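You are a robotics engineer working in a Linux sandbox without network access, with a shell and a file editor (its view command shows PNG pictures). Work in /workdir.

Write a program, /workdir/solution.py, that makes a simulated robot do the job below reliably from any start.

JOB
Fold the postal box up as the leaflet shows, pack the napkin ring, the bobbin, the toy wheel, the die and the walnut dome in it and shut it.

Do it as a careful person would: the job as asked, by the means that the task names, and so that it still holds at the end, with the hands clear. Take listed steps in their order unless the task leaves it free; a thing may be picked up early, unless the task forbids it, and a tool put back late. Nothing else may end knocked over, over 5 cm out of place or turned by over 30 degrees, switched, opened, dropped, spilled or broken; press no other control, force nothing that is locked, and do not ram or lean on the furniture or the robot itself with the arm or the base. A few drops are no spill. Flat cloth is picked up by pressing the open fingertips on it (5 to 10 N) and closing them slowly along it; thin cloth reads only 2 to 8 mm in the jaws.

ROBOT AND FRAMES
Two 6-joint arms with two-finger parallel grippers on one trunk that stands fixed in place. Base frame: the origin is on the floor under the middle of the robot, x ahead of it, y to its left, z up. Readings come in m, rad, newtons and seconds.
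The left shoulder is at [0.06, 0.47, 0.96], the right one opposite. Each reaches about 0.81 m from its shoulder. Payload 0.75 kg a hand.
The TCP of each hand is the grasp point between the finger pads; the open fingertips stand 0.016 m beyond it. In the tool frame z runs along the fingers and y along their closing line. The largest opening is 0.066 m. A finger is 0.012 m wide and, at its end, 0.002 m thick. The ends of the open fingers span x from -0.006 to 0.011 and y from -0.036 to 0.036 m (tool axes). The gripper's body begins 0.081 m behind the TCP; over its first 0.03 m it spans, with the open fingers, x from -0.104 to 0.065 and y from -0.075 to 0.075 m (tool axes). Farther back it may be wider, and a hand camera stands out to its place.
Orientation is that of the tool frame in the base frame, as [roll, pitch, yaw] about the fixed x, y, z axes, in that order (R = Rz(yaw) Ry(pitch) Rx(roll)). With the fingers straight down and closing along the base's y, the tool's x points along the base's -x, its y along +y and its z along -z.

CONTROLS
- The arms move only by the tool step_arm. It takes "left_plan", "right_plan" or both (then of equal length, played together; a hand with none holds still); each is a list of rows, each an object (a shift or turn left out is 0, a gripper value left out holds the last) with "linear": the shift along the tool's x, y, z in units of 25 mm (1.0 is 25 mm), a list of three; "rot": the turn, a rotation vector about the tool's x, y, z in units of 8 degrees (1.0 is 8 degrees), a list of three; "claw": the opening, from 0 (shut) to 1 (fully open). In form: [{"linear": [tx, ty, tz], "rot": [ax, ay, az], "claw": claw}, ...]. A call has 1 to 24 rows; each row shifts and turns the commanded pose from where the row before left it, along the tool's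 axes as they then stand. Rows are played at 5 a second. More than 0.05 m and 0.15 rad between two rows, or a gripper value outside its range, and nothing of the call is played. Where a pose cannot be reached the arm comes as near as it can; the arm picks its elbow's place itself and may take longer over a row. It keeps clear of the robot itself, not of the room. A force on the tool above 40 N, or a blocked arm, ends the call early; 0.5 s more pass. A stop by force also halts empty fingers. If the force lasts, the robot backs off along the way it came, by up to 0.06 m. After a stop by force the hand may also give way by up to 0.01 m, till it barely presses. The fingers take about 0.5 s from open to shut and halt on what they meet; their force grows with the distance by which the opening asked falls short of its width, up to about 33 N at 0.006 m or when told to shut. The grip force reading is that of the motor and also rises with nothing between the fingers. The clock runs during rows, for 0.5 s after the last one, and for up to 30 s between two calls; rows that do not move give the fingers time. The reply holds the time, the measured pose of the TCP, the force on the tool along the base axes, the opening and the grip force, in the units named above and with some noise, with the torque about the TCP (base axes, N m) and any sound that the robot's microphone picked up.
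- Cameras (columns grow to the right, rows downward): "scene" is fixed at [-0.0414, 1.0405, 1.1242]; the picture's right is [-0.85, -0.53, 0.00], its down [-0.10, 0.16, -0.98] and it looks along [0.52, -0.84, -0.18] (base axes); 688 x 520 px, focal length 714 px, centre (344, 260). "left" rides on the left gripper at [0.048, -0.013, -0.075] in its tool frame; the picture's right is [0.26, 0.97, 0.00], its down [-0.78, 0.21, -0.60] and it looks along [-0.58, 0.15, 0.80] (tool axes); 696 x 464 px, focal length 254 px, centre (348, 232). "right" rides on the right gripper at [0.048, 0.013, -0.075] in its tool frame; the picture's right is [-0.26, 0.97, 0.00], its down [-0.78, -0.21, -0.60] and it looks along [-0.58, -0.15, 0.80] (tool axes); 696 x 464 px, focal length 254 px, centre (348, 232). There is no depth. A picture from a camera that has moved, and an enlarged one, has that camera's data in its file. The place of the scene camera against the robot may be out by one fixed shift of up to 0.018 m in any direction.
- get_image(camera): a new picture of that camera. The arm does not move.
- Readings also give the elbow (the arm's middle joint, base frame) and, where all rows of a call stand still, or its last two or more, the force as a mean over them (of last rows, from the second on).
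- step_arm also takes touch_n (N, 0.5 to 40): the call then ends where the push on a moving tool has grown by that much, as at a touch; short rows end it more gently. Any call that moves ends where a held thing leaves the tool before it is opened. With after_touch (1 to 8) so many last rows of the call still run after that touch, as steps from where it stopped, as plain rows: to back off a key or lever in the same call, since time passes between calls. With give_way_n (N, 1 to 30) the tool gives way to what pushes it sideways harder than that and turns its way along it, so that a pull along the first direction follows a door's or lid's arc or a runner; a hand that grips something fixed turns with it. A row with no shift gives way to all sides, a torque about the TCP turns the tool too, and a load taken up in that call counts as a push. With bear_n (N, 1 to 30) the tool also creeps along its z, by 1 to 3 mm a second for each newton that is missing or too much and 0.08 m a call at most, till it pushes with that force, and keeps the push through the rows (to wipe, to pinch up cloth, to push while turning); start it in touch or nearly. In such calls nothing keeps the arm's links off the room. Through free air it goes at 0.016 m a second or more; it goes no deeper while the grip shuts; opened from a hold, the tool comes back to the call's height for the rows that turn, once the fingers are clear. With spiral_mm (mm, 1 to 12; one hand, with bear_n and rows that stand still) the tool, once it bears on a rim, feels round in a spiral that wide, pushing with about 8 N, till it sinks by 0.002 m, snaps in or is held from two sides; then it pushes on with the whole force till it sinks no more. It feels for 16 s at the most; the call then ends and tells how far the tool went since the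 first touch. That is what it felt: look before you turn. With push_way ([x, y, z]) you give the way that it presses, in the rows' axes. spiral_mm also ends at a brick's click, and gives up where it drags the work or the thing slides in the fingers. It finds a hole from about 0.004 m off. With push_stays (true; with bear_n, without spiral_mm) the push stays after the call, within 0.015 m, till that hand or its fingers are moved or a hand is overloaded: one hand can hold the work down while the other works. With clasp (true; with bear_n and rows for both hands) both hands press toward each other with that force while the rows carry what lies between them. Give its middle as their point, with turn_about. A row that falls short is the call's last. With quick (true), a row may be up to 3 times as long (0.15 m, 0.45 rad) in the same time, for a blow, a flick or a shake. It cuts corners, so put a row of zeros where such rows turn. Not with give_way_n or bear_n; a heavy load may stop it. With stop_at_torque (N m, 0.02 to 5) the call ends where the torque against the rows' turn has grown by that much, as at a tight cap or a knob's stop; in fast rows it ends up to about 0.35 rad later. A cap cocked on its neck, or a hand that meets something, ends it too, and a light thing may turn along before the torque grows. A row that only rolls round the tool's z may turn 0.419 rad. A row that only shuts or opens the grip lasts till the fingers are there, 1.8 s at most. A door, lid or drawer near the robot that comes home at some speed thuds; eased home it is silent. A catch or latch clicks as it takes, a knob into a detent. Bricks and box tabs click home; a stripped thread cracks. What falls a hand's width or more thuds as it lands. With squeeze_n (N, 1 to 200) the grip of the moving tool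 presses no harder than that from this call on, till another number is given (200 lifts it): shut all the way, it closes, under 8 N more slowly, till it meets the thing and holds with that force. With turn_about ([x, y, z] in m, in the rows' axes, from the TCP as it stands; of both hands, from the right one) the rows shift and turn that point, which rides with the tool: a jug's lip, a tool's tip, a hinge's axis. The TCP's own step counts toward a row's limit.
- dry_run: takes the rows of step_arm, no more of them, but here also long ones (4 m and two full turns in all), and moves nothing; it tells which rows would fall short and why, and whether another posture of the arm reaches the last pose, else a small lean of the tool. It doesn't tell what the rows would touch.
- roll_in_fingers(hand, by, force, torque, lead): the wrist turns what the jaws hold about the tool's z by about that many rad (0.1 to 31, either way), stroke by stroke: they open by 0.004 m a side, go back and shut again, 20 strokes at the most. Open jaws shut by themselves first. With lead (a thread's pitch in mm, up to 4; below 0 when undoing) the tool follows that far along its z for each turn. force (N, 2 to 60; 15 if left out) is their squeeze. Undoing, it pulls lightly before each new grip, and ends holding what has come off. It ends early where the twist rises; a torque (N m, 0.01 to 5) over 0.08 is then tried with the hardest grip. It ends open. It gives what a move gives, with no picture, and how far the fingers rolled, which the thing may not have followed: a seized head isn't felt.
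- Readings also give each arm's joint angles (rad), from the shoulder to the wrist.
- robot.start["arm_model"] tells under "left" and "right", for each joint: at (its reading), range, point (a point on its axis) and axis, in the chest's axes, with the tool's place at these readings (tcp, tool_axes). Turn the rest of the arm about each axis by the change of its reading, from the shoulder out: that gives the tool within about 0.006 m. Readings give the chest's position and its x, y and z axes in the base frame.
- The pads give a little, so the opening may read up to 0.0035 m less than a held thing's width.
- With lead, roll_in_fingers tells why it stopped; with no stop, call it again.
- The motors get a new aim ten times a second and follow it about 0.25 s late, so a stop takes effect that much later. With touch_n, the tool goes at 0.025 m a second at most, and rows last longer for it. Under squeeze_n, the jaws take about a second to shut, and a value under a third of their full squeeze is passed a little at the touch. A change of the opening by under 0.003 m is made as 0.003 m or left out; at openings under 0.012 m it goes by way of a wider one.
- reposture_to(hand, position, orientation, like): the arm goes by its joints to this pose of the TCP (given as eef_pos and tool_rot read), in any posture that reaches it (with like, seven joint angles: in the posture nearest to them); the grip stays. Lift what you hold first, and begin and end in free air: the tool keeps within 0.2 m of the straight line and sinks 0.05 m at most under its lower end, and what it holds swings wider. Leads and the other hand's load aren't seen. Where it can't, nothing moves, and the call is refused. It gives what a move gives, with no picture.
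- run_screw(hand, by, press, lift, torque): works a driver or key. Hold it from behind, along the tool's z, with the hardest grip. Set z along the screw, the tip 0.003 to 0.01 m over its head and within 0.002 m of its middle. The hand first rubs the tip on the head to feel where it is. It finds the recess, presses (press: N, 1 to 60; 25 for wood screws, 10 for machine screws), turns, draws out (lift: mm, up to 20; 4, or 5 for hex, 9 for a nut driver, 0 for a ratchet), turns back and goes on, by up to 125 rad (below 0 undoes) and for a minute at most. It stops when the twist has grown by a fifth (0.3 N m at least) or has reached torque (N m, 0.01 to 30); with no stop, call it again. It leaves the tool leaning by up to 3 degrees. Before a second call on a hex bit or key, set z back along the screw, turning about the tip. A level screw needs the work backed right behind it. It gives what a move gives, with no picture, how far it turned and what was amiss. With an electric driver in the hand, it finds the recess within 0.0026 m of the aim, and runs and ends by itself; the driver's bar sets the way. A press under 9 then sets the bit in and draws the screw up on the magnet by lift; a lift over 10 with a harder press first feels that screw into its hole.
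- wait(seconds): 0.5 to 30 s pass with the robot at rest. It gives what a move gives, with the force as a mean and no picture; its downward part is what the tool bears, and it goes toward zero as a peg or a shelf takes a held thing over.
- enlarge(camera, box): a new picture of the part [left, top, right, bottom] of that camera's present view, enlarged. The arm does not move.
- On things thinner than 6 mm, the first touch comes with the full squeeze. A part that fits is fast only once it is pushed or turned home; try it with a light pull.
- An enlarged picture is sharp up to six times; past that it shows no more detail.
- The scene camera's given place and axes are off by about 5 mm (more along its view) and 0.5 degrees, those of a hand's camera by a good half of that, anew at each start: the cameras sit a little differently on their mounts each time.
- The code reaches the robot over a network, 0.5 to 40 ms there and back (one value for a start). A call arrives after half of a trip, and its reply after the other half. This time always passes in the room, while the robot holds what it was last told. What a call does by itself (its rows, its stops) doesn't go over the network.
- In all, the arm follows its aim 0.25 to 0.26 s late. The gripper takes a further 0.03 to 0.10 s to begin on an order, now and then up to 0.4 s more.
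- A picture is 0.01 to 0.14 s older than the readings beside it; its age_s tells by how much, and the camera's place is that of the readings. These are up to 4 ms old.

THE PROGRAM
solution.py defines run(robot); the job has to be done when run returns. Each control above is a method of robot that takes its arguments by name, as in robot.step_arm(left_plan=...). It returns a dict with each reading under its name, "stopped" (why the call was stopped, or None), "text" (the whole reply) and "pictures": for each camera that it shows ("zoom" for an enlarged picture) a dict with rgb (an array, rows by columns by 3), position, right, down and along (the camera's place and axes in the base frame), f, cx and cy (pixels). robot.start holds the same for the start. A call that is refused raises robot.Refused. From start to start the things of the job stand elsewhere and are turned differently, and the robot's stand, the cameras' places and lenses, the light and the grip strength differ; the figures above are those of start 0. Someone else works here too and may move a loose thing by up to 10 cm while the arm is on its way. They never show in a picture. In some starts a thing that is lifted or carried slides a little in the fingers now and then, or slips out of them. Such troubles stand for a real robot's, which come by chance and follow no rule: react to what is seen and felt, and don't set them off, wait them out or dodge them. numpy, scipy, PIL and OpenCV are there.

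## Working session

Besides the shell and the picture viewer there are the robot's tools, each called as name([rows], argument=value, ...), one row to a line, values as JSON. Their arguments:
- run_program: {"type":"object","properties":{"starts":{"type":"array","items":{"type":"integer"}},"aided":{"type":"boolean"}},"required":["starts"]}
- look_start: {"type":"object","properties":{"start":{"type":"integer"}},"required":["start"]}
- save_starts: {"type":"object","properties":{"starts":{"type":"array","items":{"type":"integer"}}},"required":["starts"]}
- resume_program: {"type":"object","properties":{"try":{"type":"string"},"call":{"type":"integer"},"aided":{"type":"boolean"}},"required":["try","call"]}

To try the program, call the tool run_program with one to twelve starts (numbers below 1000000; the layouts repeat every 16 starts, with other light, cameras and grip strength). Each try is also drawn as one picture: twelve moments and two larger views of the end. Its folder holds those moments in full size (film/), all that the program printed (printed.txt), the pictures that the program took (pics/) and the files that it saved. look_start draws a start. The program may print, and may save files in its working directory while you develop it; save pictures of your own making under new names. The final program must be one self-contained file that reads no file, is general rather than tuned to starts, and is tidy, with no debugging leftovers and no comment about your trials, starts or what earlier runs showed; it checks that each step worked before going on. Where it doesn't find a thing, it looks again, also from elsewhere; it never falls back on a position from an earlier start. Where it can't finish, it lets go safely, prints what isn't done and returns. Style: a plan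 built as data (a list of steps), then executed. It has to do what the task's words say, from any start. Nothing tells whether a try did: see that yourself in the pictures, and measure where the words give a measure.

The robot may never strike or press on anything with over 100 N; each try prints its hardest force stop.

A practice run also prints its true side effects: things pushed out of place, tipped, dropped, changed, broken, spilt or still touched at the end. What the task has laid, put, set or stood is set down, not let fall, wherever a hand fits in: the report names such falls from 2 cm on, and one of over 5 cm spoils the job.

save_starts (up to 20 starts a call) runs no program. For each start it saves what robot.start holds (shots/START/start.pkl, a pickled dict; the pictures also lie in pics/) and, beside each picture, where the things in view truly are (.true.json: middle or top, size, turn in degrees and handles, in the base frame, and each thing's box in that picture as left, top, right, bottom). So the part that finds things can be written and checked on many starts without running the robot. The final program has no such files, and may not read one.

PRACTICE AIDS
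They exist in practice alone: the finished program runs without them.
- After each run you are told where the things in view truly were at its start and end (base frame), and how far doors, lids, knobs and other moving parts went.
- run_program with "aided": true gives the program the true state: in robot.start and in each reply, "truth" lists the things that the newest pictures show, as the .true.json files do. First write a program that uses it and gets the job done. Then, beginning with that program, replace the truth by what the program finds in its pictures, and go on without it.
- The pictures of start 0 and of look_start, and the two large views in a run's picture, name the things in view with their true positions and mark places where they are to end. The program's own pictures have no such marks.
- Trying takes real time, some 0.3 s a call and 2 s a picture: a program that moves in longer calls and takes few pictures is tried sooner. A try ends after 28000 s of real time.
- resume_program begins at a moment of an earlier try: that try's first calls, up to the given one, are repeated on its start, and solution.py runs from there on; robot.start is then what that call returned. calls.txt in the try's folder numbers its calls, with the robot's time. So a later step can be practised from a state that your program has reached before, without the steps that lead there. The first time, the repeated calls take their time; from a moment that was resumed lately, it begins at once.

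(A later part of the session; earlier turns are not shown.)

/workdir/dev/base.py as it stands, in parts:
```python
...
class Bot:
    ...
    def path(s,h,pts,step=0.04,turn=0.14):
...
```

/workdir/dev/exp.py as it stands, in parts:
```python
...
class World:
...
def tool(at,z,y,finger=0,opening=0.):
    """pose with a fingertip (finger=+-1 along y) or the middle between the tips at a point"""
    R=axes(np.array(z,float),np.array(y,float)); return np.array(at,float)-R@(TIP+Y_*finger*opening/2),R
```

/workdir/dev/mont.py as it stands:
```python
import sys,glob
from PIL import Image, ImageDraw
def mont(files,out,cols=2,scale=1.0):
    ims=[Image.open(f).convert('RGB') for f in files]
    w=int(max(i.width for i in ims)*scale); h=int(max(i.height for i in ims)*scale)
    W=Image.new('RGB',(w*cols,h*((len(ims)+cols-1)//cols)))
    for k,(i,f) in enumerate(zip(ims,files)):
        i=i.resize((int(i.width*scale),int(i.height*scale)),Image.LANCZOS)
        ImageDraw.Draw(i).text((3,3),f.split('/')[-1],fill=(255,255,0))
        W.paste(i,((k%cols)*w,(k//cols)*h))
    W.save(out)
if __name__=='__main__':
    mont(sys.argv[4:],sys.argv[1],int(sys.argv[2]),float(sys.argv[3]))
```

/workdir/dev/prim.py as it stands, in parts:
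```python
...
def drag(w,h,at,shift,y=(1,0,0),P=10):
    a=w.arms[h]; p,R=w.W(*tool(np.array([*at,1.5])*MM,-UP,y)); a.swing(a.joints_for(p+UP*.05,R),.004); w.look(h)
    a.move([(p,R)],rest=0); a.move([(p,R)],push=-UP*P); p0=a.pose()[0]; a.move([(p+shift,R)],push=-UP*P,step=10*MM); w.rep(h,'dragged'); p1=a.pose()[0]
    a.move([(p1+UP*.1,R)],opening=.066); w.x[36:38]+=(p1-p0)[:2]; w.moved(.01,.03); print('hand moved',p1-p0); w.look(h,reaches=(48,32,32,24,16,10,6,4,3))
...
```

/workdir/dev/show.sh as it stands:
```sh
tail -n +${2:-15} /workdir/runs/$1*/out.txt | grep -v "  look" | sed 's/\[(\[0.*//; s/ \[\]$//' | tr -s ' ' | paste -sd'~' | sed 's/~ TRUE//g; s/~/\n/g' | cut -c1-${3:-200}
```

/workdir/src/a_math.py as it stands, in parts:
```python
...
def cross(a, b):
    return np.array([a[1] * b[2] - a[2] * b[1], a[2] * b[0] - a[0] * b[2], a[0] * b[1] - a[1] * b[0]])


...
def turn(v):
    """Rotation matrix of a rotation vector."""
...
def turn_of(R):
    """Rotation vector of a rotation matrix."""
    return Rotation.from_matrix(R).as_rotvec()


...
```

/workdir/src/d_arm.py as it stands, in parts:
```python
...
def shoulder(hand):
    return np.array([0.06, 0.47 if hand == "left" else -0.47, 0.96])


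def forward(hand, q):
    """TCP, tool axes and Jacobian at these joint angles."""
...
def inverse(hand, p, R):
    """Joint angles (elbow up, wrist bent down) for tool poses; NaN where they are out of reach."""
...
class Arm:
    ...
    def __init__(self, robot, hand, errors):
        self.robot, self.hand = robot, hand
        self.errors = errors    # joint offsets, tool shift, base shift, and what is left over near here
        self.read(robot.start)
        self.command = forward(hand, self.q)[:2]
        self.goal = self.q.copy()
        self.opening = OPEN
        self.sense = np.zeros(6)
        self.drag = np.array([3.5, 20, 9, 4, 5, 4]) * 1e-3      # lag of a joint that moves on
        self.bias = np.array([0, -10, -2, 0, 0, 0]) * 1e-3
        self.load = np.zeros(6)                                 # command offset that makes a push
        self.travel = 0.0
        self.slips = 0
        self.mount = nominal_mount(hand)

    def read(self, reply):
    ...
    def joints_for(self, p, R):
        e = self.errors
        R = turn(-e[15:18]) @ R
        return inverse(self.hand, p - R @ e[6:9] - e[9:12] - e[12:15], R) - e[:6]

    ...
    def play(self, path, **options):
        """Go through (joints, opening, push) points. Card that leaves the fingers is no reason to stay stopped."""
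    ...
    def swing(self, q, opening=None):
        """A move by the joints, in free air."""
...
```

```bash
cd /workdir; bash dev/show.sh 020 1 260; cd runs/020_start14; python3 ../../dev/mont.py /tmp/m.png 4 0.5 v*_s.png
```

```text
 TRUE {'right side': 69} 
pressed d 46 tip [-1.2 70.5 1.3] err [-1.2 1.7 -0.3] [ 0.2 0.1 -0.1] F [-0. 3.6 22. ] T [-0.47 0.14 -0.09] w 65.1 0.3
roll 9 77 o 58.0 tip [-1.6 66. 4.9] err [-1.5 1.6 -1.3] [-0.3 0.4 0.1] F [-2.1 9.1 20.7] T [-0.61 0.04 -0.11] w 56.4 0.0 {'right side': 77} 
roll 22 92 o 54.5 tip [-1.3 61.1 10.5] err [-1. 0.3 -1.7] [-1.1 0.9 0.6] F [-1.5 15.6 26.4] T [-0.49 0.05 -0.04] w 54.5 0.1 {'right side': 90} 
roll 26 113 o 42.1 tip [-1.5 52.5 9.4] err [-1.1 -1.8 -2.1] [-1.4 1. 0.7] F [-1.2 15.5 26.6] T [-0.4 0.01 -0.05] w 39.8 0.0 {'right side': 115} 
roll 26 137 o 33.0 tip [-1.4 48.9 7.8] err [-1.1 -1.2 -1.7] [-1.4 1. 0.8] F [-0.7 15.5 26.5] T [-0.23 0.01 -0.04] w 32.4 0.0 {'right side': 134} 
roll 22 160 o 22.4 tip [-1.6 44.7 7.9] err [-1.3 -1.2 1.5] [-1.1 0.9 1. ] F [ 0.7 1.9 22.3] T [ 0.63 0.13 -0.03] w 26.5 7.7 {'right side': 143, 'right back ear': -12, 'right front ear': -12}  {'right side': 76, 'right front ear': -1} 
 REST 75.8 slips 0 {'right side': 76}  {'right side': 76} 
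TRIAL left side 16 28 16 -> 0.1 sq[-21.1 2.5|0.3 -0.5 F27,27 T0.14 S0] 4[-23.1 4.0|-3.1 -0.5 F24,29 T-0.23 S0]
 rest 0.2 {'left back ear': 1, 'right side': 76}  {'left back ear': 1, 'right side': 76} 
TRIAL left side 16 29 17 -> 23.6 sq[-0.3 -0.3|-18.5 -0.6 F29,29 T-0.37 S14] 4[-6.0 6.4|-22.7 -0.2 F15,21 T-0.59 S16] 10[-11.5 11.9|-26.9 -0.0 F17,22 T-0.64 S15] 16[-16.7 17.3|-30.3 0.2 F20,24 T-0.58 S14]
 rest 6.3 {'left side': 6, 'left back ear': 1, 'right side': 75} 
pinch3 13.333333333333334 tip [-24.5 -82.8 8. ] err [ 4.8 9.3 -0.4] [ 1.5 -3.2 -1.6] F [ 0.5 -10.1 11.3] T [ 0.59 -0.05 0.02] w 57.3 7.9
pinch3 26.666666666666668 tip [-25.4 -75.8 13.3] err [ 4.1 12.8 -1.4] [ 1.2 -3.4 -2.7] F [ 0.5 -5.8 7.1] T [ 0.12 -0.03 0.12] w 48.1 2.6
pinch3 40.0 tip [-26.5 -69.1 15.5] err [ 3.1 12.3 -2.1] [ 1.4 -3.7 -2.3] F [ 2.3 -7.9 9.2] T [ 0.13 0.11 -0.1 ] w 39.3 8.7 {'left side': 42, 'left back ear': 1, 'right side': 75}  {'left side': 18, 'left back ear': 1, 'right side': 75}  {'left side': 18, 'left
pressed d 20 tip [-28.1 -95.3 1.3] err [ 1.2 -0.9 0.1] [ 0.2 -2.9 -0.2] F [-6.7 -1.4 29.8] T [0.97 0.22 0.3 ] w 65.3 0.1
roll 9 31 o 57.9 tip [-26.4 -85. 5.7] err [2.6 4.6 0.1] [ 0.9 -4.1 -2.2] F [ -2.1 -13.3 14.4] T [0.38 0.04 0.09] w 55.7 0.1 {'left side': 9, 'left back ear': 1, 'back wall': 2, 'front wall': 1, 'left lid wing': 1, 'right side': 75} 
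roll 22 51 o 54.4 tip [-25.8 -77. 11.8] err [3.4 9. 0.1] [ 1.3 -4.4 -3.4] F [ 0.1 -12.4 13.6] T [ 0.24 0.05 -0.04] w 55.2 0.1 {'left side': 8, 'left back ear': 1, 'back wall': 2, 'front wall': 1, 'left lid wing': 1, 'right side': 75} 
roll 26 77 o 42.6 tip [-25.3 -69.3 10.5] err [ 4.2 10.5 -0.6] [ 1.2 -4.1 -3.8] F [ 0.8 -6.2 16.1] T [ 0.15 0.01 -0.05] w 40.0 0.1 {'left side': 8, 'left back ear': 1, 'back wall': 2, 'front wall': 1, 'right side': 75, 'left lid wing': 1} 
roll 26 106 o 22.4 tip [-24.2 -61.4 7.1] err [5.2 9.4 0.4] [ 1. -4.1 -3.6] F [ 2.7 -12.2 12.1] T [ 0. 0.02 -0.08] w 22.1 0.2 {'left side': 8, 'left back ear': 1, 'back wall': 2, 'front wall': 1, 'right side': 75, 'left lid wing': 1} 
roll 26 135 o 14.4 tip [-23.7 -57.4 5.1] err [5.7 9.9 0.1] [ 0.8 -4.2 -3.8] F [ 2.8 -8.7 12.6] T [-0.04 0.04 -0.07] w 12.9 0.1 {'left side': 8, 'left back ear': 1, 'back wall': 2, 'front wall': 1, 'right side': 75, 'left lid wing': 1}  {'left side': 14, 'left 
 REST 14.2 slips 0
```

View /tmp/m.png

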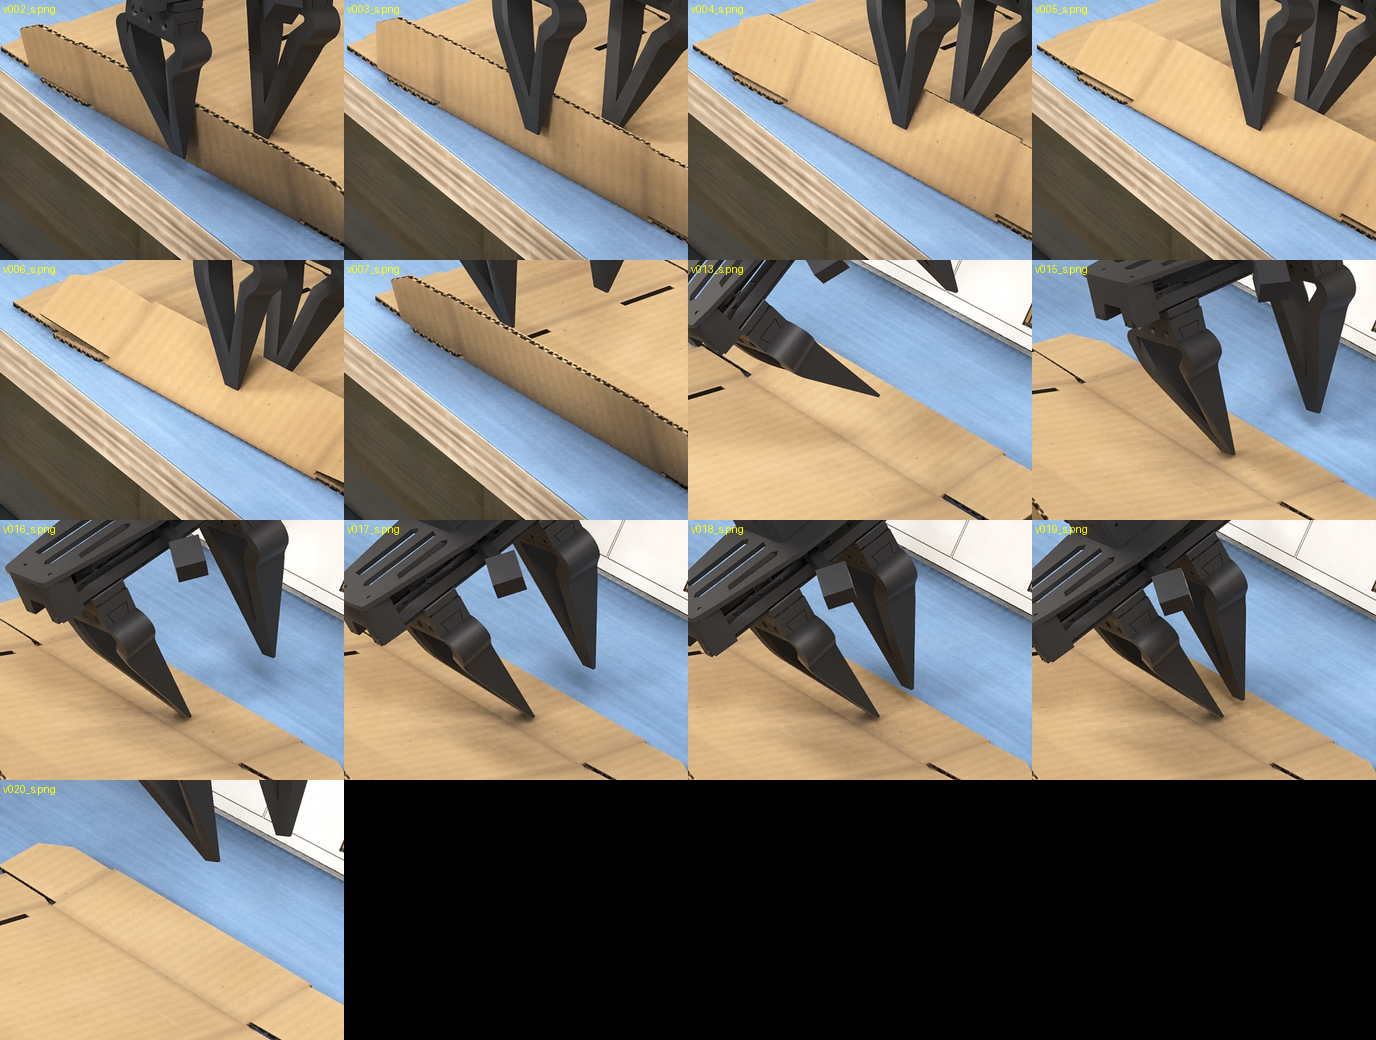

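```bash
cd /workdir; cat > dev/jl.py <<'E'
import sys; sys.path.insert(0,'/workdir/dev')
from exp import *
import matplotlib
E
python3 -c "import matplotlib" 2>&1; cat > dev/jl.py <<'E'
import sys; sys.path.insert(0,'/workdir/dev')
from exp import *
rows=[]
for f in sorted(glob.glob('/workdir/runs/0*/joints.pkl')):
    for r in pickle.load(open(f,'rb')): r['f']=f; rows.append(r)
free=[r for r in rows if not np.abs(r['load']).any() and not np.isnan(r['cmd']).any() and forward(r['h'],r['q'])[0][2]>.74+.016+.006 and np.abs(r['cmd']-r['q']).max()<.08]
print(len(rows),len(free))
for j in (1,2,0,4):
    print('joint',j)
    for s in (1,-1):
        sel=[r for r in free if s*(r['q'][j]-r['q0'][j])>.01 and r['sense'][j]==s]
        lag=np.array([r['cmd'][j]-r['q'][j] for r in sel])*1e3; q=np.array([r['q'] for r in sel])
        P=np.array([forward(r['h'],r['q'])[0] for r in sel]); rad=np.hypot(P[:,0]-.06,P[:,1]+.47)
        g=np.c_[np.ones(len(q)),np.sin(q[:,1]+.2),np.sin(q[:,1]+q[:,2])]
        c=np.linalg.lstsq(g,lag,rcond=None)[0]
        print(s,len(sel),'mean',lag.mean().round(1),'sd',lag.std().round(1),'fit',c.round(1),'res',(lag-g@c).std().round(1))
        if j==1:
            for r,l in list(zip(sel,lag))[::3]: print('   ',r['f'][14:17],r['q'][1:3].round(2),round((r['q'][j]-r['q0'][j])*1e3),r['n'],l.round(1))
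E
python3 dev/jl.py
```

```text
Traceback (most recent call last):
  File "<string>", line 1, in <module>
    import matplotlib
ModuleNotFoundError: No module named 'matplotlib'
473 247
joint 1
1 75 mean 12.5 sd 7.7 fit [  9.1  16.9 -11.5] res 7.5
    014 [0.66 1.04] 356 8 8.4
    014 [0.52 1.89] 132 11 8.9
    014 [0.7  1.57] 22 2 9.2
    014 [0.67 1.61] 26 3 7.4
    014 [0.71 1.54] 41 3 3.0
    014 [0.52 1.87] 96 11 9.3
    014 [0.5  1.93] 12 2 11.4
    015 [0.66 1.04] 356 8 8.4
    015 [0.52 1.89] 131 11 8.7
    016 [0.36 1.82] 17 11 9.1
    016 [0.53 1.86] 163 11 21.8
    016 [0.59 1.74] 110 11 13.2
    016 [0.8  1.32] 93 11 18.7
    016 [0.66 1.05] 271 11 10.0
    016 [0.51 1.89] 133 11 7.0
    016 [0.6  1.72] 120 11 11.4
    017 [0.36 1.83] 13 11 10.1
    017 [0.52 1.89] 140 11 10.2
    017 [0.61 1.69] 131 11 9.9
    018 [0.66 1.05] 353 8 10.9
    018 [0.73 1.31] 27 7 10.4
    019 [0.49 2.25] 205 17 21.3
    019 [1.15 0.83] 334 8 36.9
    020 [1.1  0.71] 70 11 18.9
    020 [1.23 0.36] 473 15 4.4
-1 65 mean -26.8 sd 6.1 fit [  1.9   8.9 -42.7] res 5.5
    014 [0.34 1.8 ] -320 13 -25.8
    014 [0.39 1.85] -268 8 -29.7
    014 [0.6  1.59] -79 8 -37.6
    014 [0.27 2.2 ] -362 12 -21.3
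    014 [0.62 1.55] -76 8 -34.1
    014 [0.32 2.06] -514 14 -20.9
    015 [0.6  1.59] -80 8 -32.2
    016 [0.59 1.59] -98 9 -17.3
    016 [0.38 1.88] -246 7 -20.4
    016 [0.71 1.35] -72 9 -30.9
    016 [0.71 1.36] -72 8 -27.3
    016 [0.35 1.79] -314 13 -28.2
    016 [0.38 1.88] -228 7 -22.2
    016 [0.7  1.36] -80 9 -24.5
    017 [0.35 1.79] -313 13 -29.6
    017 [0.38 1.87] -241 7 -28.0
    017 [0.55 1.57] -289 16 -33.0
    017 [0.49 1.69] -245 8 -30.8
    018 [0.33 1.94] -120 39 -21.0
    019 [0.92 1.12] -79 9 -23.7
    019 [0.42 1.86] -116 10 -18.1
    020 [0.76 1.3 ] -72 8 -28.4
joint 2
1 61 mean 6.5 sd 7.1 fit [ 36.8 -23.1 -21.1] res 6.3
-1 72 mean -8.2 sd 9.7 fit [-12.2  16.3 -10.4] res 9.6
joint 0
1 22 mean 3.6 sd 2.3 fit [ 2.4  6.8 -4.4] res 2.2
-1 54 mean -1.2 sd 1.4 fit [-0.8 -4.2  3.1] res 1.3
joint 4
1 69 mean 5.8 sd 7.5 fit [  0.8 -26.6  31. ] res 7.2
-1 86 mean -2.9 sd 5.8 fit [-17.2  13.7   7.1] res 5.4
```

```bash
cd /workdir; cat > solution.py <<'E'
import sys; sys.path.insert(0,'/workdir/dev')
from prim2 import *
def run(robot):
    robot.start['pictures']={}
    w=World(robot); out=[]
    for h,poses in (('right',[(.25,0,0),(.4,0,0),(.55,0,0),(.72,0,60),(.42,0,-35)]),('left',[(.4,0,0),(.6,0,30)])):
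        a=w.arms[h]; a.drag[:]=0; a.bias[:]=0; a.learn=lambda *x:None
        for r,az,lean in poses:
            p,R=tool(shoulder(h)+(r,0,.03 if h=='right' else .08),(np.sin(lean*DEG),0,-np.cos(lean*DEG)),(0,1,0))
            if h=='right': T=turn(UP*(-25*DEG)); p=shoulder(h)+T@(p-shoulder(h)); R=T@R
            q=a.joints_for(p,R); a.swing(q); step=np.array([2,8,5,3,3,3])*1e-3
            for k in list(range(1,8))+list(range(6,-8,-1))+[-7,-7]+list(range(-6,3)):
                a.play([(q+k*step,a.opening,np.zeros(3))]); out.append((h,r,lean,k,q+k*step,a.q.copy(),a.force.copy(),a.torque.copy()))
    pickle.dump(out,open('id.pkl','wb'))
E
```

```text
(no output)
```

run_program(starts=[14,3])

```text
start 14: the program ran to its end; ended at 192 s after 232 calls; force stops 0; side effects: none; picture: runs/021_start14/film.png
truly, at the start (base frame, m): postal box middle [0.531, -0.196, 0.741], turned -175.0 degrees; napkin ring middle [0.456, 0.033, 0.754], turned -90.0 degrees; postal box inside top [0.531, -0.197, 0.743], turned -175.0 degrees; bobbin middle [0.549, 0.169, 0.756], turned -86.0 degrees; toy wheel middle [0.604, 0.059, 0.75], turned -82.0 degrees; die middle [0.572, 0.23, 0.755], turned -72.0 degrees; walnut dome middle [0.642, 0.137, 0.754], turned -84.0 degrees; postal box right side middle [0.428, -0.205, 0.741], turned to 0.0 degrees (shut 90.0, open 0.0); postal box right front ear middle [0.418, -0.095, 0.741], turned to -0.0 degrees (shut 90.0, open 0.0); postal box right back ear middle [0.438, -0.312, 0.741], turned to 0.0 degrees (shut 90.0, open 0.0); postal box front wall middle [0.521, -0.088, 0.741], turned to -0.0 degrees (shut 90.0, open 0.0); postal box wall top middle [0.519, -0.063, 0.741], turned to 0.0 degrees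 (shut 90.0, open 0.0); postal box inner wall middle [0.517, -0.039, 0.741], turned to 0.0 degrees (shut 90.0, open 0.0); postal box back wall middle [0.54, -0.304, 0.741], turned to -0.0 degrees (shut 90.0, open 0.0); brass corner pin middle [0.347, 0.433, 0.788], turned -90.0 degrees; brass corner pin middle [0.299, 0.433, 0.788], turned -90.0 degrees
truly, at the end (base frame, m): postal box middle [0.531, -0.196, 0.741], turned -175.0 degrees; napkin ring middle [0.456, 0.033, 0.754], turned -90.0 degrees; postal box inside top [0.531, -0.197, 0.743], turned -175.0 degrees; bobbin middle [0.549, 0.169, 0.756], turned -86.0 degrees; toy wheel middle [0.604, 0.059, 0.75], turned -82.0 degrees; die middle [0.572, 0.23, 0.755], turned -72.0 degrees; walnut dome middle [0.642, 0.137, 0.754], turned -84.0 degrees; postal box lid flap middle [0.558, -0.504, 0.741], turned to 0.0 degrees (shut 90.0, open 0.0); pine bay lid middle [0.546, 0.468, 0.756], turned -90.0 degrees; postal box right lid wing middle [0.457, -0.417, 0.741], turned to 0.0 degrees (shut 90.0, open 0.0); walnut bay lid middle [0.546, 0.608, 0.756], turned -90.0 degrees; walnut bay lid middle [0.46, 0.468, 0.756], turned -90.0 degrees; postal box lid middle [0.549, -0.406, 0.741], turned to 0.0 degrees (shut 90.0, open 0.0); pine bay lid middle [0.46, 0.608, 0.756], turned -90.0 degrees; brass corner pin middle [0.347, 0.481, 0.788], turned -90.0 degrees; brass corner pin middle [0.347, 0.433, 0.788], turned -90.0 degrees
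truly, parts that move: postal box right side turns from 90 (shut) to 0 (open) degrees: 0 at the start, 0 to 0 on the way, 0 at the end; postal box right front ear turns from 90 (shut) to 0 (open) degrees: -0 at the start, -0 to -0 on the way, -0 at the end; postal box right back ear turns from 90 (shut) to 0 (open) degrees: 0 at the start, 0 to 0 on the way, 0 at the end; postal box front wall turns from 90 (shut) to 0 (open) degrees: -0 at the start, -0 to -0 on the way, -0 at the end; postal box wall top turns from 90 (shut) to 0 (open) degrees: 0 at the start, 0 to 0 on the way, 0 at the end; postal box inner wall turns from 90 (shut) to 0 (open) degrees: 0 at the start, 0 to 0 on the way, 0 at the end; postal box back wall turns from 90 (shut) to 0 (open) degrees: -0 at the start, -0 to -0 on the way, -0 at the end; postal box right lid wing turns from 90 (shut) to 0 (open) degrees: 0 at the start, 0 to 0 on the way, 0 at the end

start 3: the program crashed; ended at 3 s after 1 calls; force stops 1, the hardest at 40 N; side effects: none; picture: runs/021_start3/film.png
truly, at the start (base frame, m): postal box middle [0.255, -0.203, 0.741], turned 140.0 degrees; napkin ring middle [0.468, 0.046, 0.754], turned -119.0 degrees; postal box inside top [0.254, -0.204, 0.743], turned 140.0 degrees; bobbin middle [0.523, 0.001, 0.756], turned -124.0 degrees; toy wheel middle [0.474, -0.061, 0.75], turned -117.0 degrees; die middle [0.605, -0.07, 0.755], turned -96.0 degrees; walnut dome middle [0.562, -0.12, 0.754], turned -128.0 degrees; leaflet middle [0.421, -0.423, 0.873], turned -136.0 degrees; postal box left side middle [0.334, -0.269, 0.741], turned to 0.0 degrees (shut 90.0, open 0.0); postal box left back ear middle [0.265, -0.352, 0.741], turned to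 0.0 degrees (shut 90.0, open 0.0); postal box left front ear middle [0.405, -0.184, 0.741], turned to -0.0 degrees (shut 90.0, open 0.0); postal box right front ear middle [0.247, -0.052, 0.741], turned to -0.0 degrees (shut 90.0, open 0.0); postal box inner wall middle [0.356, -0.082, 0.741], turned to 0.0 degrees (shut 90.0, open 0.0); postal box wall top middle [0.34, -0.101, 0.741], turned to 0.0 degrees (shut 90.0, open 0.0); postal box back wall middle [0.185, -0.286, 0.741], turned to -0.0 degrees (shut 90.0, open 0.0); postal box left lid wing middle [0.189, -0.427, 0.741], turned to 0.0 degrees (shut 90.0, open 0.0)
truly, at the end (base frame, m): postal box middle [0.255, -0.203, 0.741], turned 140.0 degrees; napkin ring middle [0.468, 0.046, 0.754], turned -119.0 degrees; postal box inside top [0.254, -0.204, 0.743], turned 140.0 degrees; bobbin middle [0.523, 0.001, 0.756], turned -124.0 degrees; toy wheel middle [0.474, -0.061, 0.75], turned -117.0 degrees; die middle [0.605, -0.07, 0.755], turned -96.0 degrees; walnut dome middle [0.562, -0.12, 0.754], turned -128.0 degrees; leaflet middle [0.421, -0.423, 0.873], turned -136.0 degrees; postal box left lid wing middle [0.189, -0.427, 0.741], turned to 0.0 degrees (shut 90.0, open 0.0); postal box left back ear middle [0.265, -0.352, 0.741], turned to 0.0 degrees (shut 90.0, open 0.0); postal box right front ear middle [0.247, -0.052, 0.741], turned to -0.0 degrees (shut 90.0, open 0.0); postal box inner wall middle [0.356, -0.082, 0.741], turned to 0.0 degrees (shut 90.0, open 0.0); postal box wall top middle [0.34, -0.101, 0.741], turned to 0.0 degrees (shut 90.0, open 0.0); postal box front wall middle [0.324, -0.12, 0.741], turned to -0.0 degrees (shut 90.0, open 0.0); postal box lid middle [0.119, -0.365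, 0.741], turned to 0.0 degrees (shut 90.0, open 0.0); postal box left side middle [0.334, -0.269, 0.741], turned to 0.0 degrees (shut 90.0, open 0.0)
truly, parts that move: postal box left side turns from 90 (shut) to 0 (open) degrees: 0 at the start, 0 to 0 on the way, 0 at the end; postal box left back ear turns from 90 (shut) to 0 (open) degrees: 0 at the start, 0 to 0 on the way, 0 at the end; postal box left front ear turns from 90 (shut) to 0 (open) degrees: -0 at the start, -0 to -0 on the way, -0 at the end; postal box right front ear turns from 90 (shut) to 0 (open) degrees: -0 at the start, -0 to -0 on the way, -0 at the end; postal box inner wall turns from 90 (shut) to 0 (open) degrees: 0 at the start, 0 to 0 on the way, 0 at the end; postal box wall top turns from 90 (shut) to 0 (open) degrees: 0 at the start, 0 to 0 on the way, 0 at the end; postal box back wall turns from 90 (shut) to 0 (open) degrees: -0 at the start, -0 to -0 on the way, -0 at the end; postal box left lid wing turns from 90 (shut) to 0 (open) degrees: 0 at the start, 0 to 0 on the way, 0 at the end
Traceback (most recent call last):
  File "solution.py", line 11, in run
    q=a.joints_for(p,R); a.swing(q); step=np.array([2,8,5,3,3,3])*1e-3
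                         ~~~~~~~^^^
  File "/workdir/src/d_arm.py", line 156, in swing
    self.play([(q0 + (q - q0) * t, opening, np.zeros(3)) for t in [*ts, 1]])
    ~~~~~~~~~^^^^^^^^^^^^^^^^^^^^^^^^^^^^^^^^^^^^^^^^^^^^^^^^^^^^^^^^^^^^^^^
  File "/workdir/dev/exp.py", line 10, in play
    try: _play(self,rows,**o)
         ~~~~~^^^^^^^^^^^^^^^
  File "/workdir/src/d_arm.py", line 121, in play
    raise Failed(f"the {self.hand} arm was {reply['stopped']}")
exp.Failed: the right arm was stopped in row 12 (right hand): the force on the tool passed its limit at 40 N (the readings are from after the stop); the commanded pose is now the measured one
```

```bash
cd /workdir; cat > dev/id.py <<'E'
import sys; sys.path.insert(0,'/workdir/dev')
from exp import *
d=pickle.load(open('/workdir/runs/021_start14/id.pkl','rb'))
for b in range(0,len(d),32):
    blk=d[b:b+32]; print(blk[0][:3],blk[0][5].round(2))
    lag=np.array([r[4]-r[5] for r in blk])*1e3
    if b in(32,64):
        for j in range(6): print('  ',j,' '.join(f'{x:.0f}' if j in(1,2) else f'{x:.1f}' for x in lag[:,j]))
        print('   Fz',' '.join(f'{r[6][2]:.0f}' for r in blk))
    print('   up',lag[4:7].mean(0).round(1),'down',lag[16:21].mean(0).round(1),'up2',lag[-2:].mean(0).round(1))
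E
python3 dev/id.py; ls runs/021_start3/film
```

```text
('right', 0.25, 0) [-0.45 -0.32  2.1   0.02  1.38 -0.02]
   up [ 14.3   7.4   4.3 -15.3   5.   21.6] down [ 15.9 -21.9 -13.3 -21.7   0.   16.3] up2 [ 16.6   4.6   4.1 -15.9   6.4  20.2]
('right', 0.4, 0) [-0.45  0.16  1.56  0.02  1.43 -0.01]
   0 13.3 11.5 10.4 11.2 11.7 8.7 8.7 6.9 5.0 3.8 6.9 6.6 7.0 8.8 8.2 10.3 8.8 10.8 9.5 10.9 9.0 9.1 8.8 10.5 13.5 14.2 14.9 14.2 12.8 14.3 12.9 11.0
   1 4 4 4 6 5 5 4 -5 -13 -20 -29 -36 -36 -34 -36 -33 -33 -34 -35 -32 -34 -34 -34 -26 -17 -9 -2 6 3 3 3 4
   2 -3 2 3 1 1 3 6 0 -4 -10 -8 -12 -11 -10 -8 -12 -14 -13 -10 -15 -13 -12 -10 -4 0 1 1 -1 1 4 4 2
   3 -19.7 -16.7 -15.7 -19.9 -16.8 -14.9 -18.4 -22.3 -21.4 -18.4 -20.9 -18.6 -21.6 -24.5 -22.5 -23.6 -21.7 -24.1 -21.5 -25.0 -21.2 -21.4 -21.4 -20.2 -22.5 -18.3 -23.1 -19.8 -15.2 -21.0 -19.8 -16.8
   4 4.6 6.2 5.7 7.4 7.7 9.0 6.7 2.0 -1.9 -2.2 -4.5 -4.1 -1.9 -4.9 -5.1 0.8 -1.4 -1.2 -2.4 0.6 1.1 1.6 -0.0 3.1 3.0 6.5 8.7 10.4 7.8 5.8 6.5 7.0
   5 15.2 16.4 16.5 16.2 19.6 9.7 10.4 8.6 4.2 10.3 11.3 11.5 9.0 9.8 8.6 9.5 11.3 12.3 11.2 9.7 6.7 7.9 7.5 8.6 13.4 14.8 17.8 18.0 17.3 19.0 20.8 10.9
   Fz -0 2 1 2 2 1 1 -1 -1 -1 -1 -2 -3 -3 -2 -1 -1 -3 -2 -2 -3 -2 -2 -1 0 1 1 1 1 2 1 2
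   up [  9.7   4.5   3.2 -16.7   7.8  13.2] down [  9.8 -33.7 -13.  -22.7  -0.7  10.3] up2 [ 12.    3.8   2.7 -18.3   6.7  15.9]
('right', 0.55, 0) [-0.44  0.94  0.33  0.03  1.93 -0.  ]
   0 9.4 10.6 10.7 7.1 8.4 6.4 7.4 5.2 3.1 3.9 3.1 4.2 5.0 3.0 4.3 3.8 4.7 5.3 4.7 6.7 4.8 5.7 5.7 7.3 9.0 10.9 9.2 10.6 9.4 9.4 10.1 7.9
   1 -33 -45 -21 -11 -4 -6 -25 -32 -50 -53 -63 -52 -36 -65 -55 -40 -65 -37 -51 -42 -26 -30 -30 -29 -33 -35 -15 -33 -41 -29 -12 -26
   2 -21 39 4 -11 -2 1 37 14 36 20 34 4 55 25 38 62 24 7 47 24 30 46 48 51 -12 -1 19 61 28 -28 -35 26
   3 -22.7 -22.3 -22.5 -19.6 -21.0 -17.5 -21.2 -21.1 -22.1 -25.6 -21.2 -24.9 -25.8 -20.2 -23.9 -23.1 -23.0 -21.5 -19.5 -24.9 -23.3 -23.0 -23.0 -20.0 -22.7 -23.8 -18.9 -23.3 -19.6 -21.4 -20.6 -20.2
   4 10.8 -20.2 -2.9 9.0 8.0 1.6 -20.1 -5.9 -20.8 -8.7 -18.7 -4.6 -32.3 -17.9 -20.3 -35.3 -18.2 -6.2 -26.4 -16.3 -18.3 -23.2 -23.2 -24.6 10.5 2.8 -10.2 -32.0 -13.6 11.7 19.3 -12.4
   5 3.2 1.6 1.9 1.5 2.2 1.0 2.5 -1.8 -4.5 -4.4 -5.6 -7.3 -6.5 -9.8 -0.7 -1.0 -4.0 -4.3 -5.2 -7.0 -6.3 -5.0 -5.0 -4.7 -1.8 0.6 2.4 1.8 4.1 3.8 4.9 1.9
   Fz 1 -1 1 2 0 -2 -0 -0 -0 0 -1 -0 -0 -2 -1 1 -1 -1 1 -1 0 -0 0 1 -2 0 -0 0 -2 -2 1 -1
   up [  7.4 -11.5  12.  -19.9  -3.5   1.9] down [  5.2 -44.2  26.2 -22.4 -17.1  -5.4] up2 [  9.  -19.   -4.5 -20.4   3.5   3.4]
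('right', 0.72, 60) [-0.44  0.75  1.05  0.03  0.35 -0.01]
   up [  3.9  -3.4   3.4 -29.8   2.2  14.6] down [  1.8 -48.8  -9.6 -40.   -7.5  20.8] up2 [  5.3  -1.    4.3 -40.5   0.4  25. ]
('right', 0.42, -35) [-0.44  0.75  0.78  0.02  2.19 -0.  ]
   up [  8.6  30.6 -40.3  -8.8  92.1  13.2] down [  6.8   8.5 -92.1 -18.8 110.9   5.5] up2 [ 10.1  39.4 -61.9 -10.9 105.2  10.3]
('left', 0.4, 0) [-0.    0.15  1.4   0.01  1.6  -0.  ]
   up [ 8.4  9.1  4.1 -9.2  2.6 10. ] down [  4.9 -29.6  -6.4 -13.4  -5.5   5.1] up2 [  9.7   9.1   6.1 -10.1   3.7  10.9]
('left', 0.6, 30) [-0.    0.5   0.96  0.01  1.16  0.  ]
   up [  6.7   1.6  11.7 -12.1  -5.7   6.1] down [  3.8 -42.    2.6 -16.3 -10.6   1.7] up2 [  7.4   5.    5.5 -11.6  -2.1   8.5]
00_0s.png
01_0s.png
02_0s.png
03_0s.png
04_0s.png
05_0s.png
06_3s.png
07_3s.png
08_3s.png
09_3s.png
10_3s.png
11_3s.png
```

View /workdir/runs/021_start3/film.png

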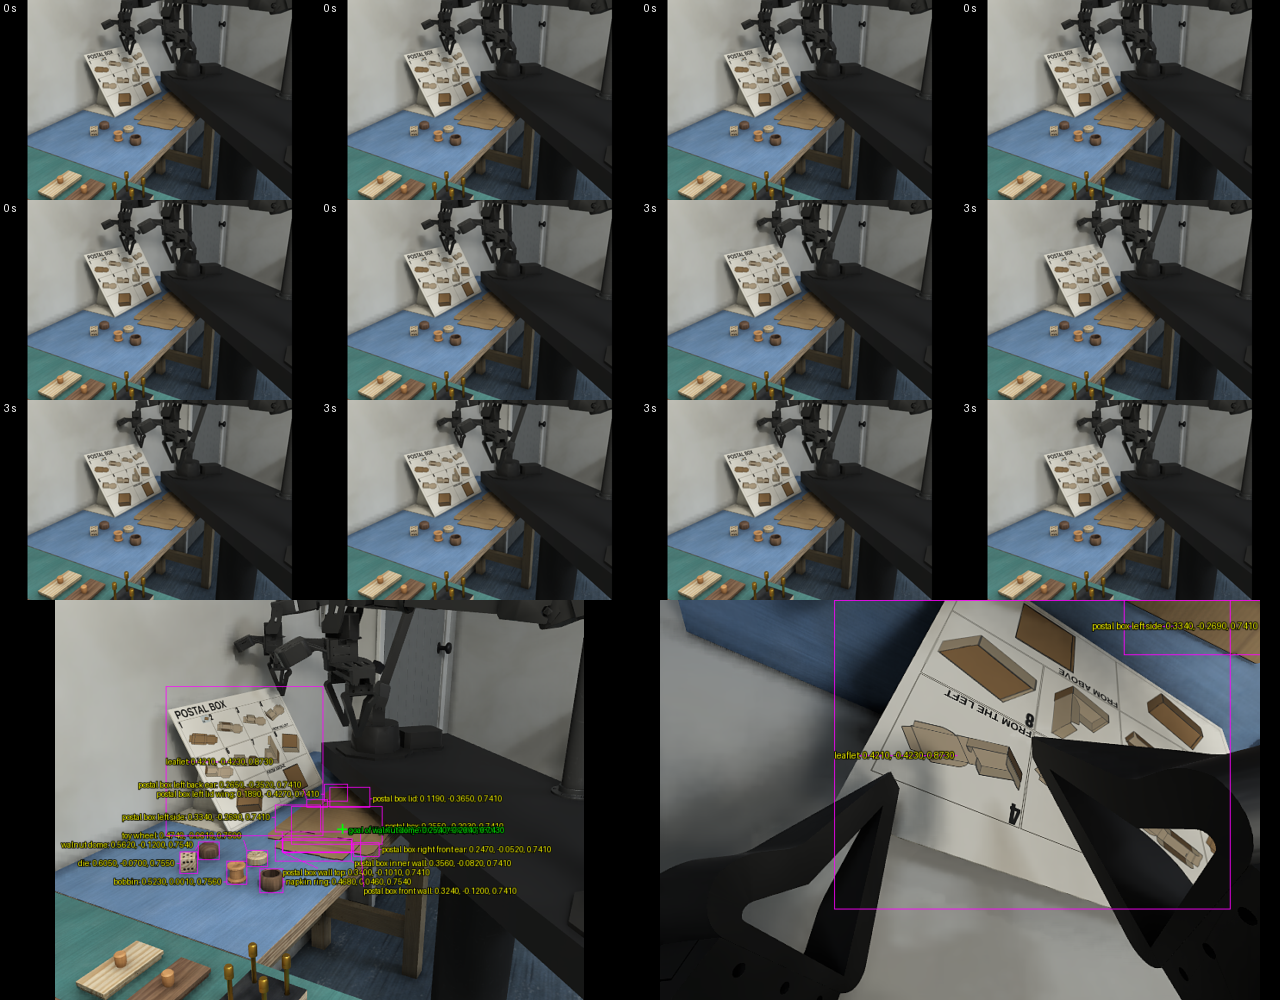

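```bash
cd /workdir; cat > dev/id.py <<'E'
import sys; sys.path.insert(0,'/workdir/dev')
from exp import *
d=pickle.load(open('/workdir/runs/021_start14/id.pkl','rb'))
st=pickle.load(open('/workdir/shots/14/start.pkl','rb'))
print(st['text'][:900])
blk=d[64:96]
E=np.array([np.r_[(forward('right',r[4])[0]-forward('right',r[5])[0])*1e3,turn_of(forward('right',r[4])[1]@forward('right',r[5])[1].T)*1e3] for r in blk])
for j in range(6): print(j,' '.join(f'{x:.1f}' for x in E[:,j]))
for h in ('right','left'):
    p0=np.array(st[h+'_eef_pos']); R0=Rotation.from_euler('xyz',st[h+'_tool_rot']).as_matrix()
    S=[(r,1 if i%32 in(4,5,6,30,31) else -1) for i,r in enumerate(d) if r[0]==h and (i%32 in(4,5,6,30,31) or 14<=i%32<=22) and r[2]!=-35]
    def lag(x):
        T=turn(x[3:6]); out=[]
        for r,s in S:
            p,R,_=forward(h,r[4]); out.append(inverse(h,p0+x[:3]+T@(p-p0),T@R)-r[5])
        return np.array(out)
    q=np.array([r[5] for r,s in S]); s=np.array([s for r,s in S]); good=q[:,2]>.6
    g3=np.sin(q[:,1]+q[:,2]+q[:,4])*.15; g2=np.sin(q[:,1]+q[:,2])*.3+g3; g1=g2+np.sin(q[:,1]+.2)*.306*1.5
    def res(x):
        m=s[:,None]*x[6:12]*1e-3
        m[:,1]+=(-x[12]*g1+s*x[15]*g1)*1e-3; m[:,2]+=(-x[13]*g2+s*x[16]*g2)*1e-3; m[:,4]+=-x[14]*g3*1e-3
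        return ((lag(x)-m)[good]*1e3).ravel()
    f=least_squares(res,np.zeros(17)); x=f.x
    print(h,(x[:6]*1e3).round(1),'fric',x[6:12].round(1),'sag',x[12:15].round(1),'loadfric',x[15:].round(1),'rms',f.fun.reshape(-1,6).std(0).round(1))
    print(' cmd rot',Rotation.from_matrix(turn(x[3:6])@R0).as_euler('xyz').round(4),st[h+'_tool_rot'], 'g1',np.unique(g1.round(1)))
    R=f.fun.reshape(-1,14,6); print(R[:,:3].mean(1).round(1),R[:,3:12].mean(1).round(1),sep='\n')
E
python3 dev/id.py
```

```text
clock: 0.0
left_eef_pos: [0.3604, 0.2126, 1.0451]
left_tool_rot: [3.135, -0.007, -3.142]
left_force: [0.8, -0.4, -0.2]
left_wrist_torque: [0.01, 0.01, 0.01]
left_grip_width: 0.066
left_finger_force: 0.1
left_joint angles: [0.709, 0.129, 0.0, 1.459, 0.0, 1.566, 0.707]
left_elbow: [0.1339, 0.4062, 1.25]
right_eef_pos: [0.3824, -0.168, 0.9842]
right_tool_rot: [-3.133, -0.009, -3.14]
right_force: [0.3, -1.4, 0.7]
right_wrist_torque: [-0.02, 0.04, 0.03]
right_grip_width: 0.066
right_finger_force: 0.1
right_joint angles: [0.752, 0.307, 0.0, 1.41, 0.0, 1.436, 0.75]
right_elbow: [0.1682, -0.369, 1.2281]
chest position: [0.0001, 0.0, 0.96]
chest axes: [[1.0, 0.0, 0.0], [0.0, 1.0, 0.0], [0.0, 0.0, 1.0]]
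0 -0.4 -0.3 0.4 -0.6 -1.0 -0.4 -0.3 -1.0 -1.3 -2.1 -1.8 -1.5 -0.9 -1.7 -2.4 -1.2 -2.2 -1.8 -2.0 -1.8 -1.2 -1.4 -1.5 -0.6 -2.6 -1.6 0.3 0.2 -0.8 0.1 0.2 -0.6
1 1.2 2.1 1.7 0.5 1.2 0.5 0.3 -0.7 -2.0 -1.9 -1.6 -1.8 -1.8 -1.5 -1.1 -1.9 -0.8 -0.3 -0.2 -0.1 -1.3 -0.6 -0.6 0.7 2.1 2.6 1.6 1.6 2.1 1.3 1.8 1.0
2 24.0 13.8 10.4 8.9 3.1 2.6 3.0 13.8 17.2 23.5 24.7 27.1 4.7 28.9 19.7 4.8 29.4 18.5 15.5 17.1 6.1 3.9 3.4 2.0 22.0 19.8 3.0 1.4 14.6 23.8 16.6 6.9
3 -37.9 -30.1 -27.9 -22.5 -18.0 -16.5 -21.8 -28.4 -33.1 -39.3 -37.5 -42.9 -27.5 -41.5 -35.9 -24.8 -44.9 -33.6 -29.8 -36.1 -25.5 -22.3 -21.4 -18.0 -34.2 -34.2 -18.2 -21.0 -27.7 -37.6 -29.8 -22.4
4 -29.8 -14.6 -9.0 -3.7 9.6 4.6 1.6 -14.1 -23.0 -27.9 -34.3 -37.3 -2.6 -44.6 -24.1 -2.8 -44.4 -23.9 -20.1 -21.4 -3.1 2.7 4.5 5.4 -22.4 -20.3 1.9 5.4 -15.8 -32.1 -17.0 -2.8
5 -0.8 1.4 1.8 -0.0 0.4 0.6 -1.6 1.1 0.8 0.7 1.9 3.8 1.9 5.8 -3.7 -4.4 0.1 1.2 2.0 3.4 1.0 0.6 0.6 3.5 1.8 1.1 -0.6 -0.5 -1.9 -1.3 -1.1 -0.9
right [ 0.5  0.   7.  16.3 -9.7  0.1] fric [ 1.8 10.9 11.3  1.9  3.9  2. ] sag [31.2 11.  36.6] loadfric [ 15.9 -12.5] rms [1.3 2.5 2.6 4.1 2.3 4.6]
 cmd rot [ 3.1339  0.0008 -3.1398] [-3.133, -0.009, -3.14] g1 [0.2 0.5 0.7 0.8]
[[-0.7  0.7  0.8  0.5 -2.9  1.3]
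 [-0.1  1.  -1.2 -0.5  1.1 -0.9]
 [-0.1 -1.2 -0.5  3.7  2.1 -6.5]]
[[ 0.6  0.6 -0.4  1.2  0.5 -1.6]
 [ 0.4 -1.1  0.1 -0.7  0.2 -1. ]
 [-1.   0.5  0.3 -0.8 -0.9  1.6]]
left [  2.3   0.5   6.3 -11.6 -13.9  -0.8] fric [ 2.5 13.1 11.7  1.6  4.5  2.9] sag [ 24.7  50.7 -14.4] loadfric [ 14.1 -25. ] rms [0.8 1.4 2.3 1.9 2.1 2.5]
 cmd rot [-3.1366  0.0069  3.1404] [3.135, -0.007, -3.142] g1 [0.5 0.7]
[[-0.2 -0.1 -0.8  0.1  0.5 -0.2]
 [ 0.  -1.3  1.6 -0.3 -2.1 -1.2]]
[[-0.4 -0.1  0.3  0.5 -0.4  0.3]
 [ 0.4  0.1 -0.2 -0.5  0.2 -0.5]]
```

```bash
cd /workdir; cat > dev/id2.py <<'E'
import sys; sys.path.insert(0,'/workdir/dev')
from exp import *
d=pickle.load(open('/workdir/runs/021_start14/id.pkl','rb'))
st=pickle.load(open('/workdir/shots/14/start.pkl','rb'))
def grav(h,q):
    p,R,J=forward(h,q); t=np.zeros(6); s=1 if h=='right' else -1
    t[3:]=-9.8*(np.cross(J[3:,3:].T,R@np.array([0,0,.105]))[:,2])
    w=np.array([np.cos(s*q[0]),np.sin(s*q[0]),0])@R[:,2]*.105*9.8
    t[2]=9.8*.43*np.sin(q[1]+q[2])+w; t[1]=t[2]+9.8*.67*np.sin(q[1]+.2); return t
for b in range(0,len(d),32):
    blk=d[b:b+32]; h=blk[0][0]
    tau=np.array([-forward(h,r[5])[2].T@np.r_[r[6],r[7]] for r in blk])
    up=tau[[4,5,6,30,31]].mean(0); dn=tau[14:23].mean(0)
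    print(blk[0][:3],'g',grav(h,blk[0][5])[[1,2,4]].round(1),'mid',((up+dn)/2).round(2),'fric',((up-dn)/2).round(2),'sd',tau[14:23].std(0).round(2))
for h in ('right','left'):
    p0=np.array(st[h+'_eef_pos']); R0=Rotation.from_euler('xyz',st[h+'_tool_rot']).as_matrix()
    S=[r for r in d if r[0]==h and r[2]!=-35 and r[1]!=.55]
    tau=np.array([-forward(h,r[5])[2].T@np.r_[r[6],r[7]] for r in S]); G=np.array([grav(h,r[5]) for r in S])
    def res(x):
        T=turn(x[3:6]); out=[]
        for r in S:
            p,R,_=forward(h,r[4]); out.append(inverse(h,p0+x[:3]+T@(p-p0),T@R)-r[5])
        return ((np.array(out)-(tau*x[6:12]-G*x[12])/STIFFNESS)*1e3).ravel()
    f=least_squares(res,np.zeros(13)); x=f.x
    print(h,(x[:6]*1e3).round(1),'gain',x[6:12].round(2),'sag',x[12].round(2),'rms',f.fun.reshape(-1,6).std(0).round(1))
    print(' cmd rot',Rotation.from_matrix(turn(x[3:6])@R0).as_euler('xyz').round(4)); print(f.fun.reshape(-1,32,6).mean(1).round(1))
E
python3 dev/id2.py
```

```text
('right', 0.25, 0) g [ 3.3  4.1 -0. ] mid [ 0.07 -0.07  0.04  0.05  0.08 -0.  ] fric [0.07 0.55 0.57 0.08 0.06 0.02] sd [0.15 0.11 0.15 0.11 0.08 0.02]
('right', 0.4, 0) g [ 6.5  4.2 -0. ] mid [-0.03 -0.22  0.07 -0.01  0.16 -0.  ] fric [0.05 0.75 0.59 0.04 0.1  0.01] sd [0.12 0.22 0.24 0.07 0.12 0.02]
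('right', 0.55, 0) g [ 9.9  4.  -0.1] mid [-0.01 -0.09 -0.18 -0.02 -0.23 -0.  ] fric [ 0.16 -0.02 -0.1   0.05 -0.15  0.01] sd [0.2  0.6  0.25 0.06 0.4  0.03]
('right', 0.72, 60) g [10.3  5.   0.9] mid [ 0.16 -0.31  0.07  0.02  0.09  0.  ] fric [ 0.27  1.35  0.92  0.02  0.38 -0.  ] sd [0.29 0.41 0.45 0.03 0.21 0.02]
('right', 0.42, -35) g [ 9.   3.7 -0.6] mid [-0.06  0.01  0.38 -0.02  0.33 -0.  ] fric [ 0.21  0.45 -0.18  0.09 -0.46  0.  ] sd [0.16 0.39 0.62 0.08 0.34 0.02]
('left', 0.4, 0) g [ 6.4  4.2 -0. ] mid [-0.04 -0.2  -0.07 -0.02  0.04 -0.  ] fric [ 0.07  0.66  0.33  0.06 -0.06  0.  ] sd [0.19 0.16 0.15 0.1  0.12 0.02]
('left', 0.6, 30) g [8.9 4.7 0.5] mid [-0.03 -0.04  0.11 -0.01  0.13  0.01] fric [ 0.23  0.67  0.11  0.1  -0.18  0.02] sd [0.3  0.5  0.72 0.09 0.42 0.02]
right [ 1.4  0.1  6.9 18.7 -6.9 -1.2] gain [0.1  5.04 1.55 0.08 0.37 0.63] sag 0.29 rms [2.3 7.4 3.9 5.8 3.8 5.6]
 cmd rot [ 3.1315 -0.002  -3.1411]
[[ 0.8  2.3 -0.1  0.1 -0.9  1.6]
 [ 0.4  0.7  0.5 -0.6 -0.6  1.3]
 [-1.2 -3.   0.2  1.2  2.3 -1.2]]
left [  1.1   0.4   4.7 -12.2  -6.6  -0.9] gain [ 0.15  5.5   0.66  0.06 -0.01  0.63] sag 0.35 rms [ 2.3 12.1  4.4  2.3  4.7  3.5]
 cmd rot [-3.136  -0.0003  3.1403]
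[[-0.2  2.5 -0.5  0.2 -1.1  0.4]
 [ 0.2 -2.5  0.3 -0.2  1.7 -0.7]]
```

```bash
cd /workdir; python3 - <<'E'
s=open('src/d_arm.py').read()
s=s.replace('''        self.command = forward(hand, self.q)[:2]
''','''        sag = self.q[[1, 2, 4]].sum() - np.pi                   # the hand starts out told to point straight down
        self.command = forward(hand, (self.q - sag * np.array([0, 0.65, 0.3, 0, 0.05, 0])) * [1, 1, 1, 0, 1, 1])[:2]
''')
open('src/d_arm.py','w').write(s)
E
cat > solution.py <<'E'
import sys; sys.path.insert(0,'/workdir/dev')
from prim2 import *
def run(robot):
    robot.start['pictures']={}
    w=World(robot); out=[]; h='right'; a=w.arms[h]; a.drag[:]=0; a.bias[:]=0; a.learn=lambda *x:None
    def go(tag,p,R,N):
        a.play([(a.joints_for(p,R),a.opening,-UP*N)]); out.append((tag,N,inverse(h,*a.command),a.q.copy(),a.force.copy(),a.torque.copy(),a.goal.copy()))
    try:
      for x in (.46,.60):
        at=np.array([x,-.60,.74]); P=lambda t,u,z=0: tool(at+UP*z,(np.sin(t*DEG),np.sin(u*DEG),-np.cos(t*DEG)*np.cos(u*DEG)),(0,1,0))
        a.swing(a.joints_for(*P(0,0,.1)),.002)
        for z in np.arange(.06,-.001,-.004):
            go('down',*P(0,0,z),0)
            if a.force[2]>8: break
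        for N in list(range(0,22,2))+list(range(22,4,-2))+list(range(4,15,2)):
            go('ramp',*P(0,0,z),N)
            if a.force[2]>35: break
        for t in list(range(0,21,2))+list(range(18,-1,-2)): go('rad',*P(t,0,z),14)
        for t in list(range(0,25,3))+list(range(21,-1,-3)): go('tan',*P(0,t,z),14)
        for z in np.arange(z,.06,.004): go('up',*P(0,0,z),0)
    finally: pickle.dump(out,open('id.pkl','wb'))
E
```

```text
(no output)
```

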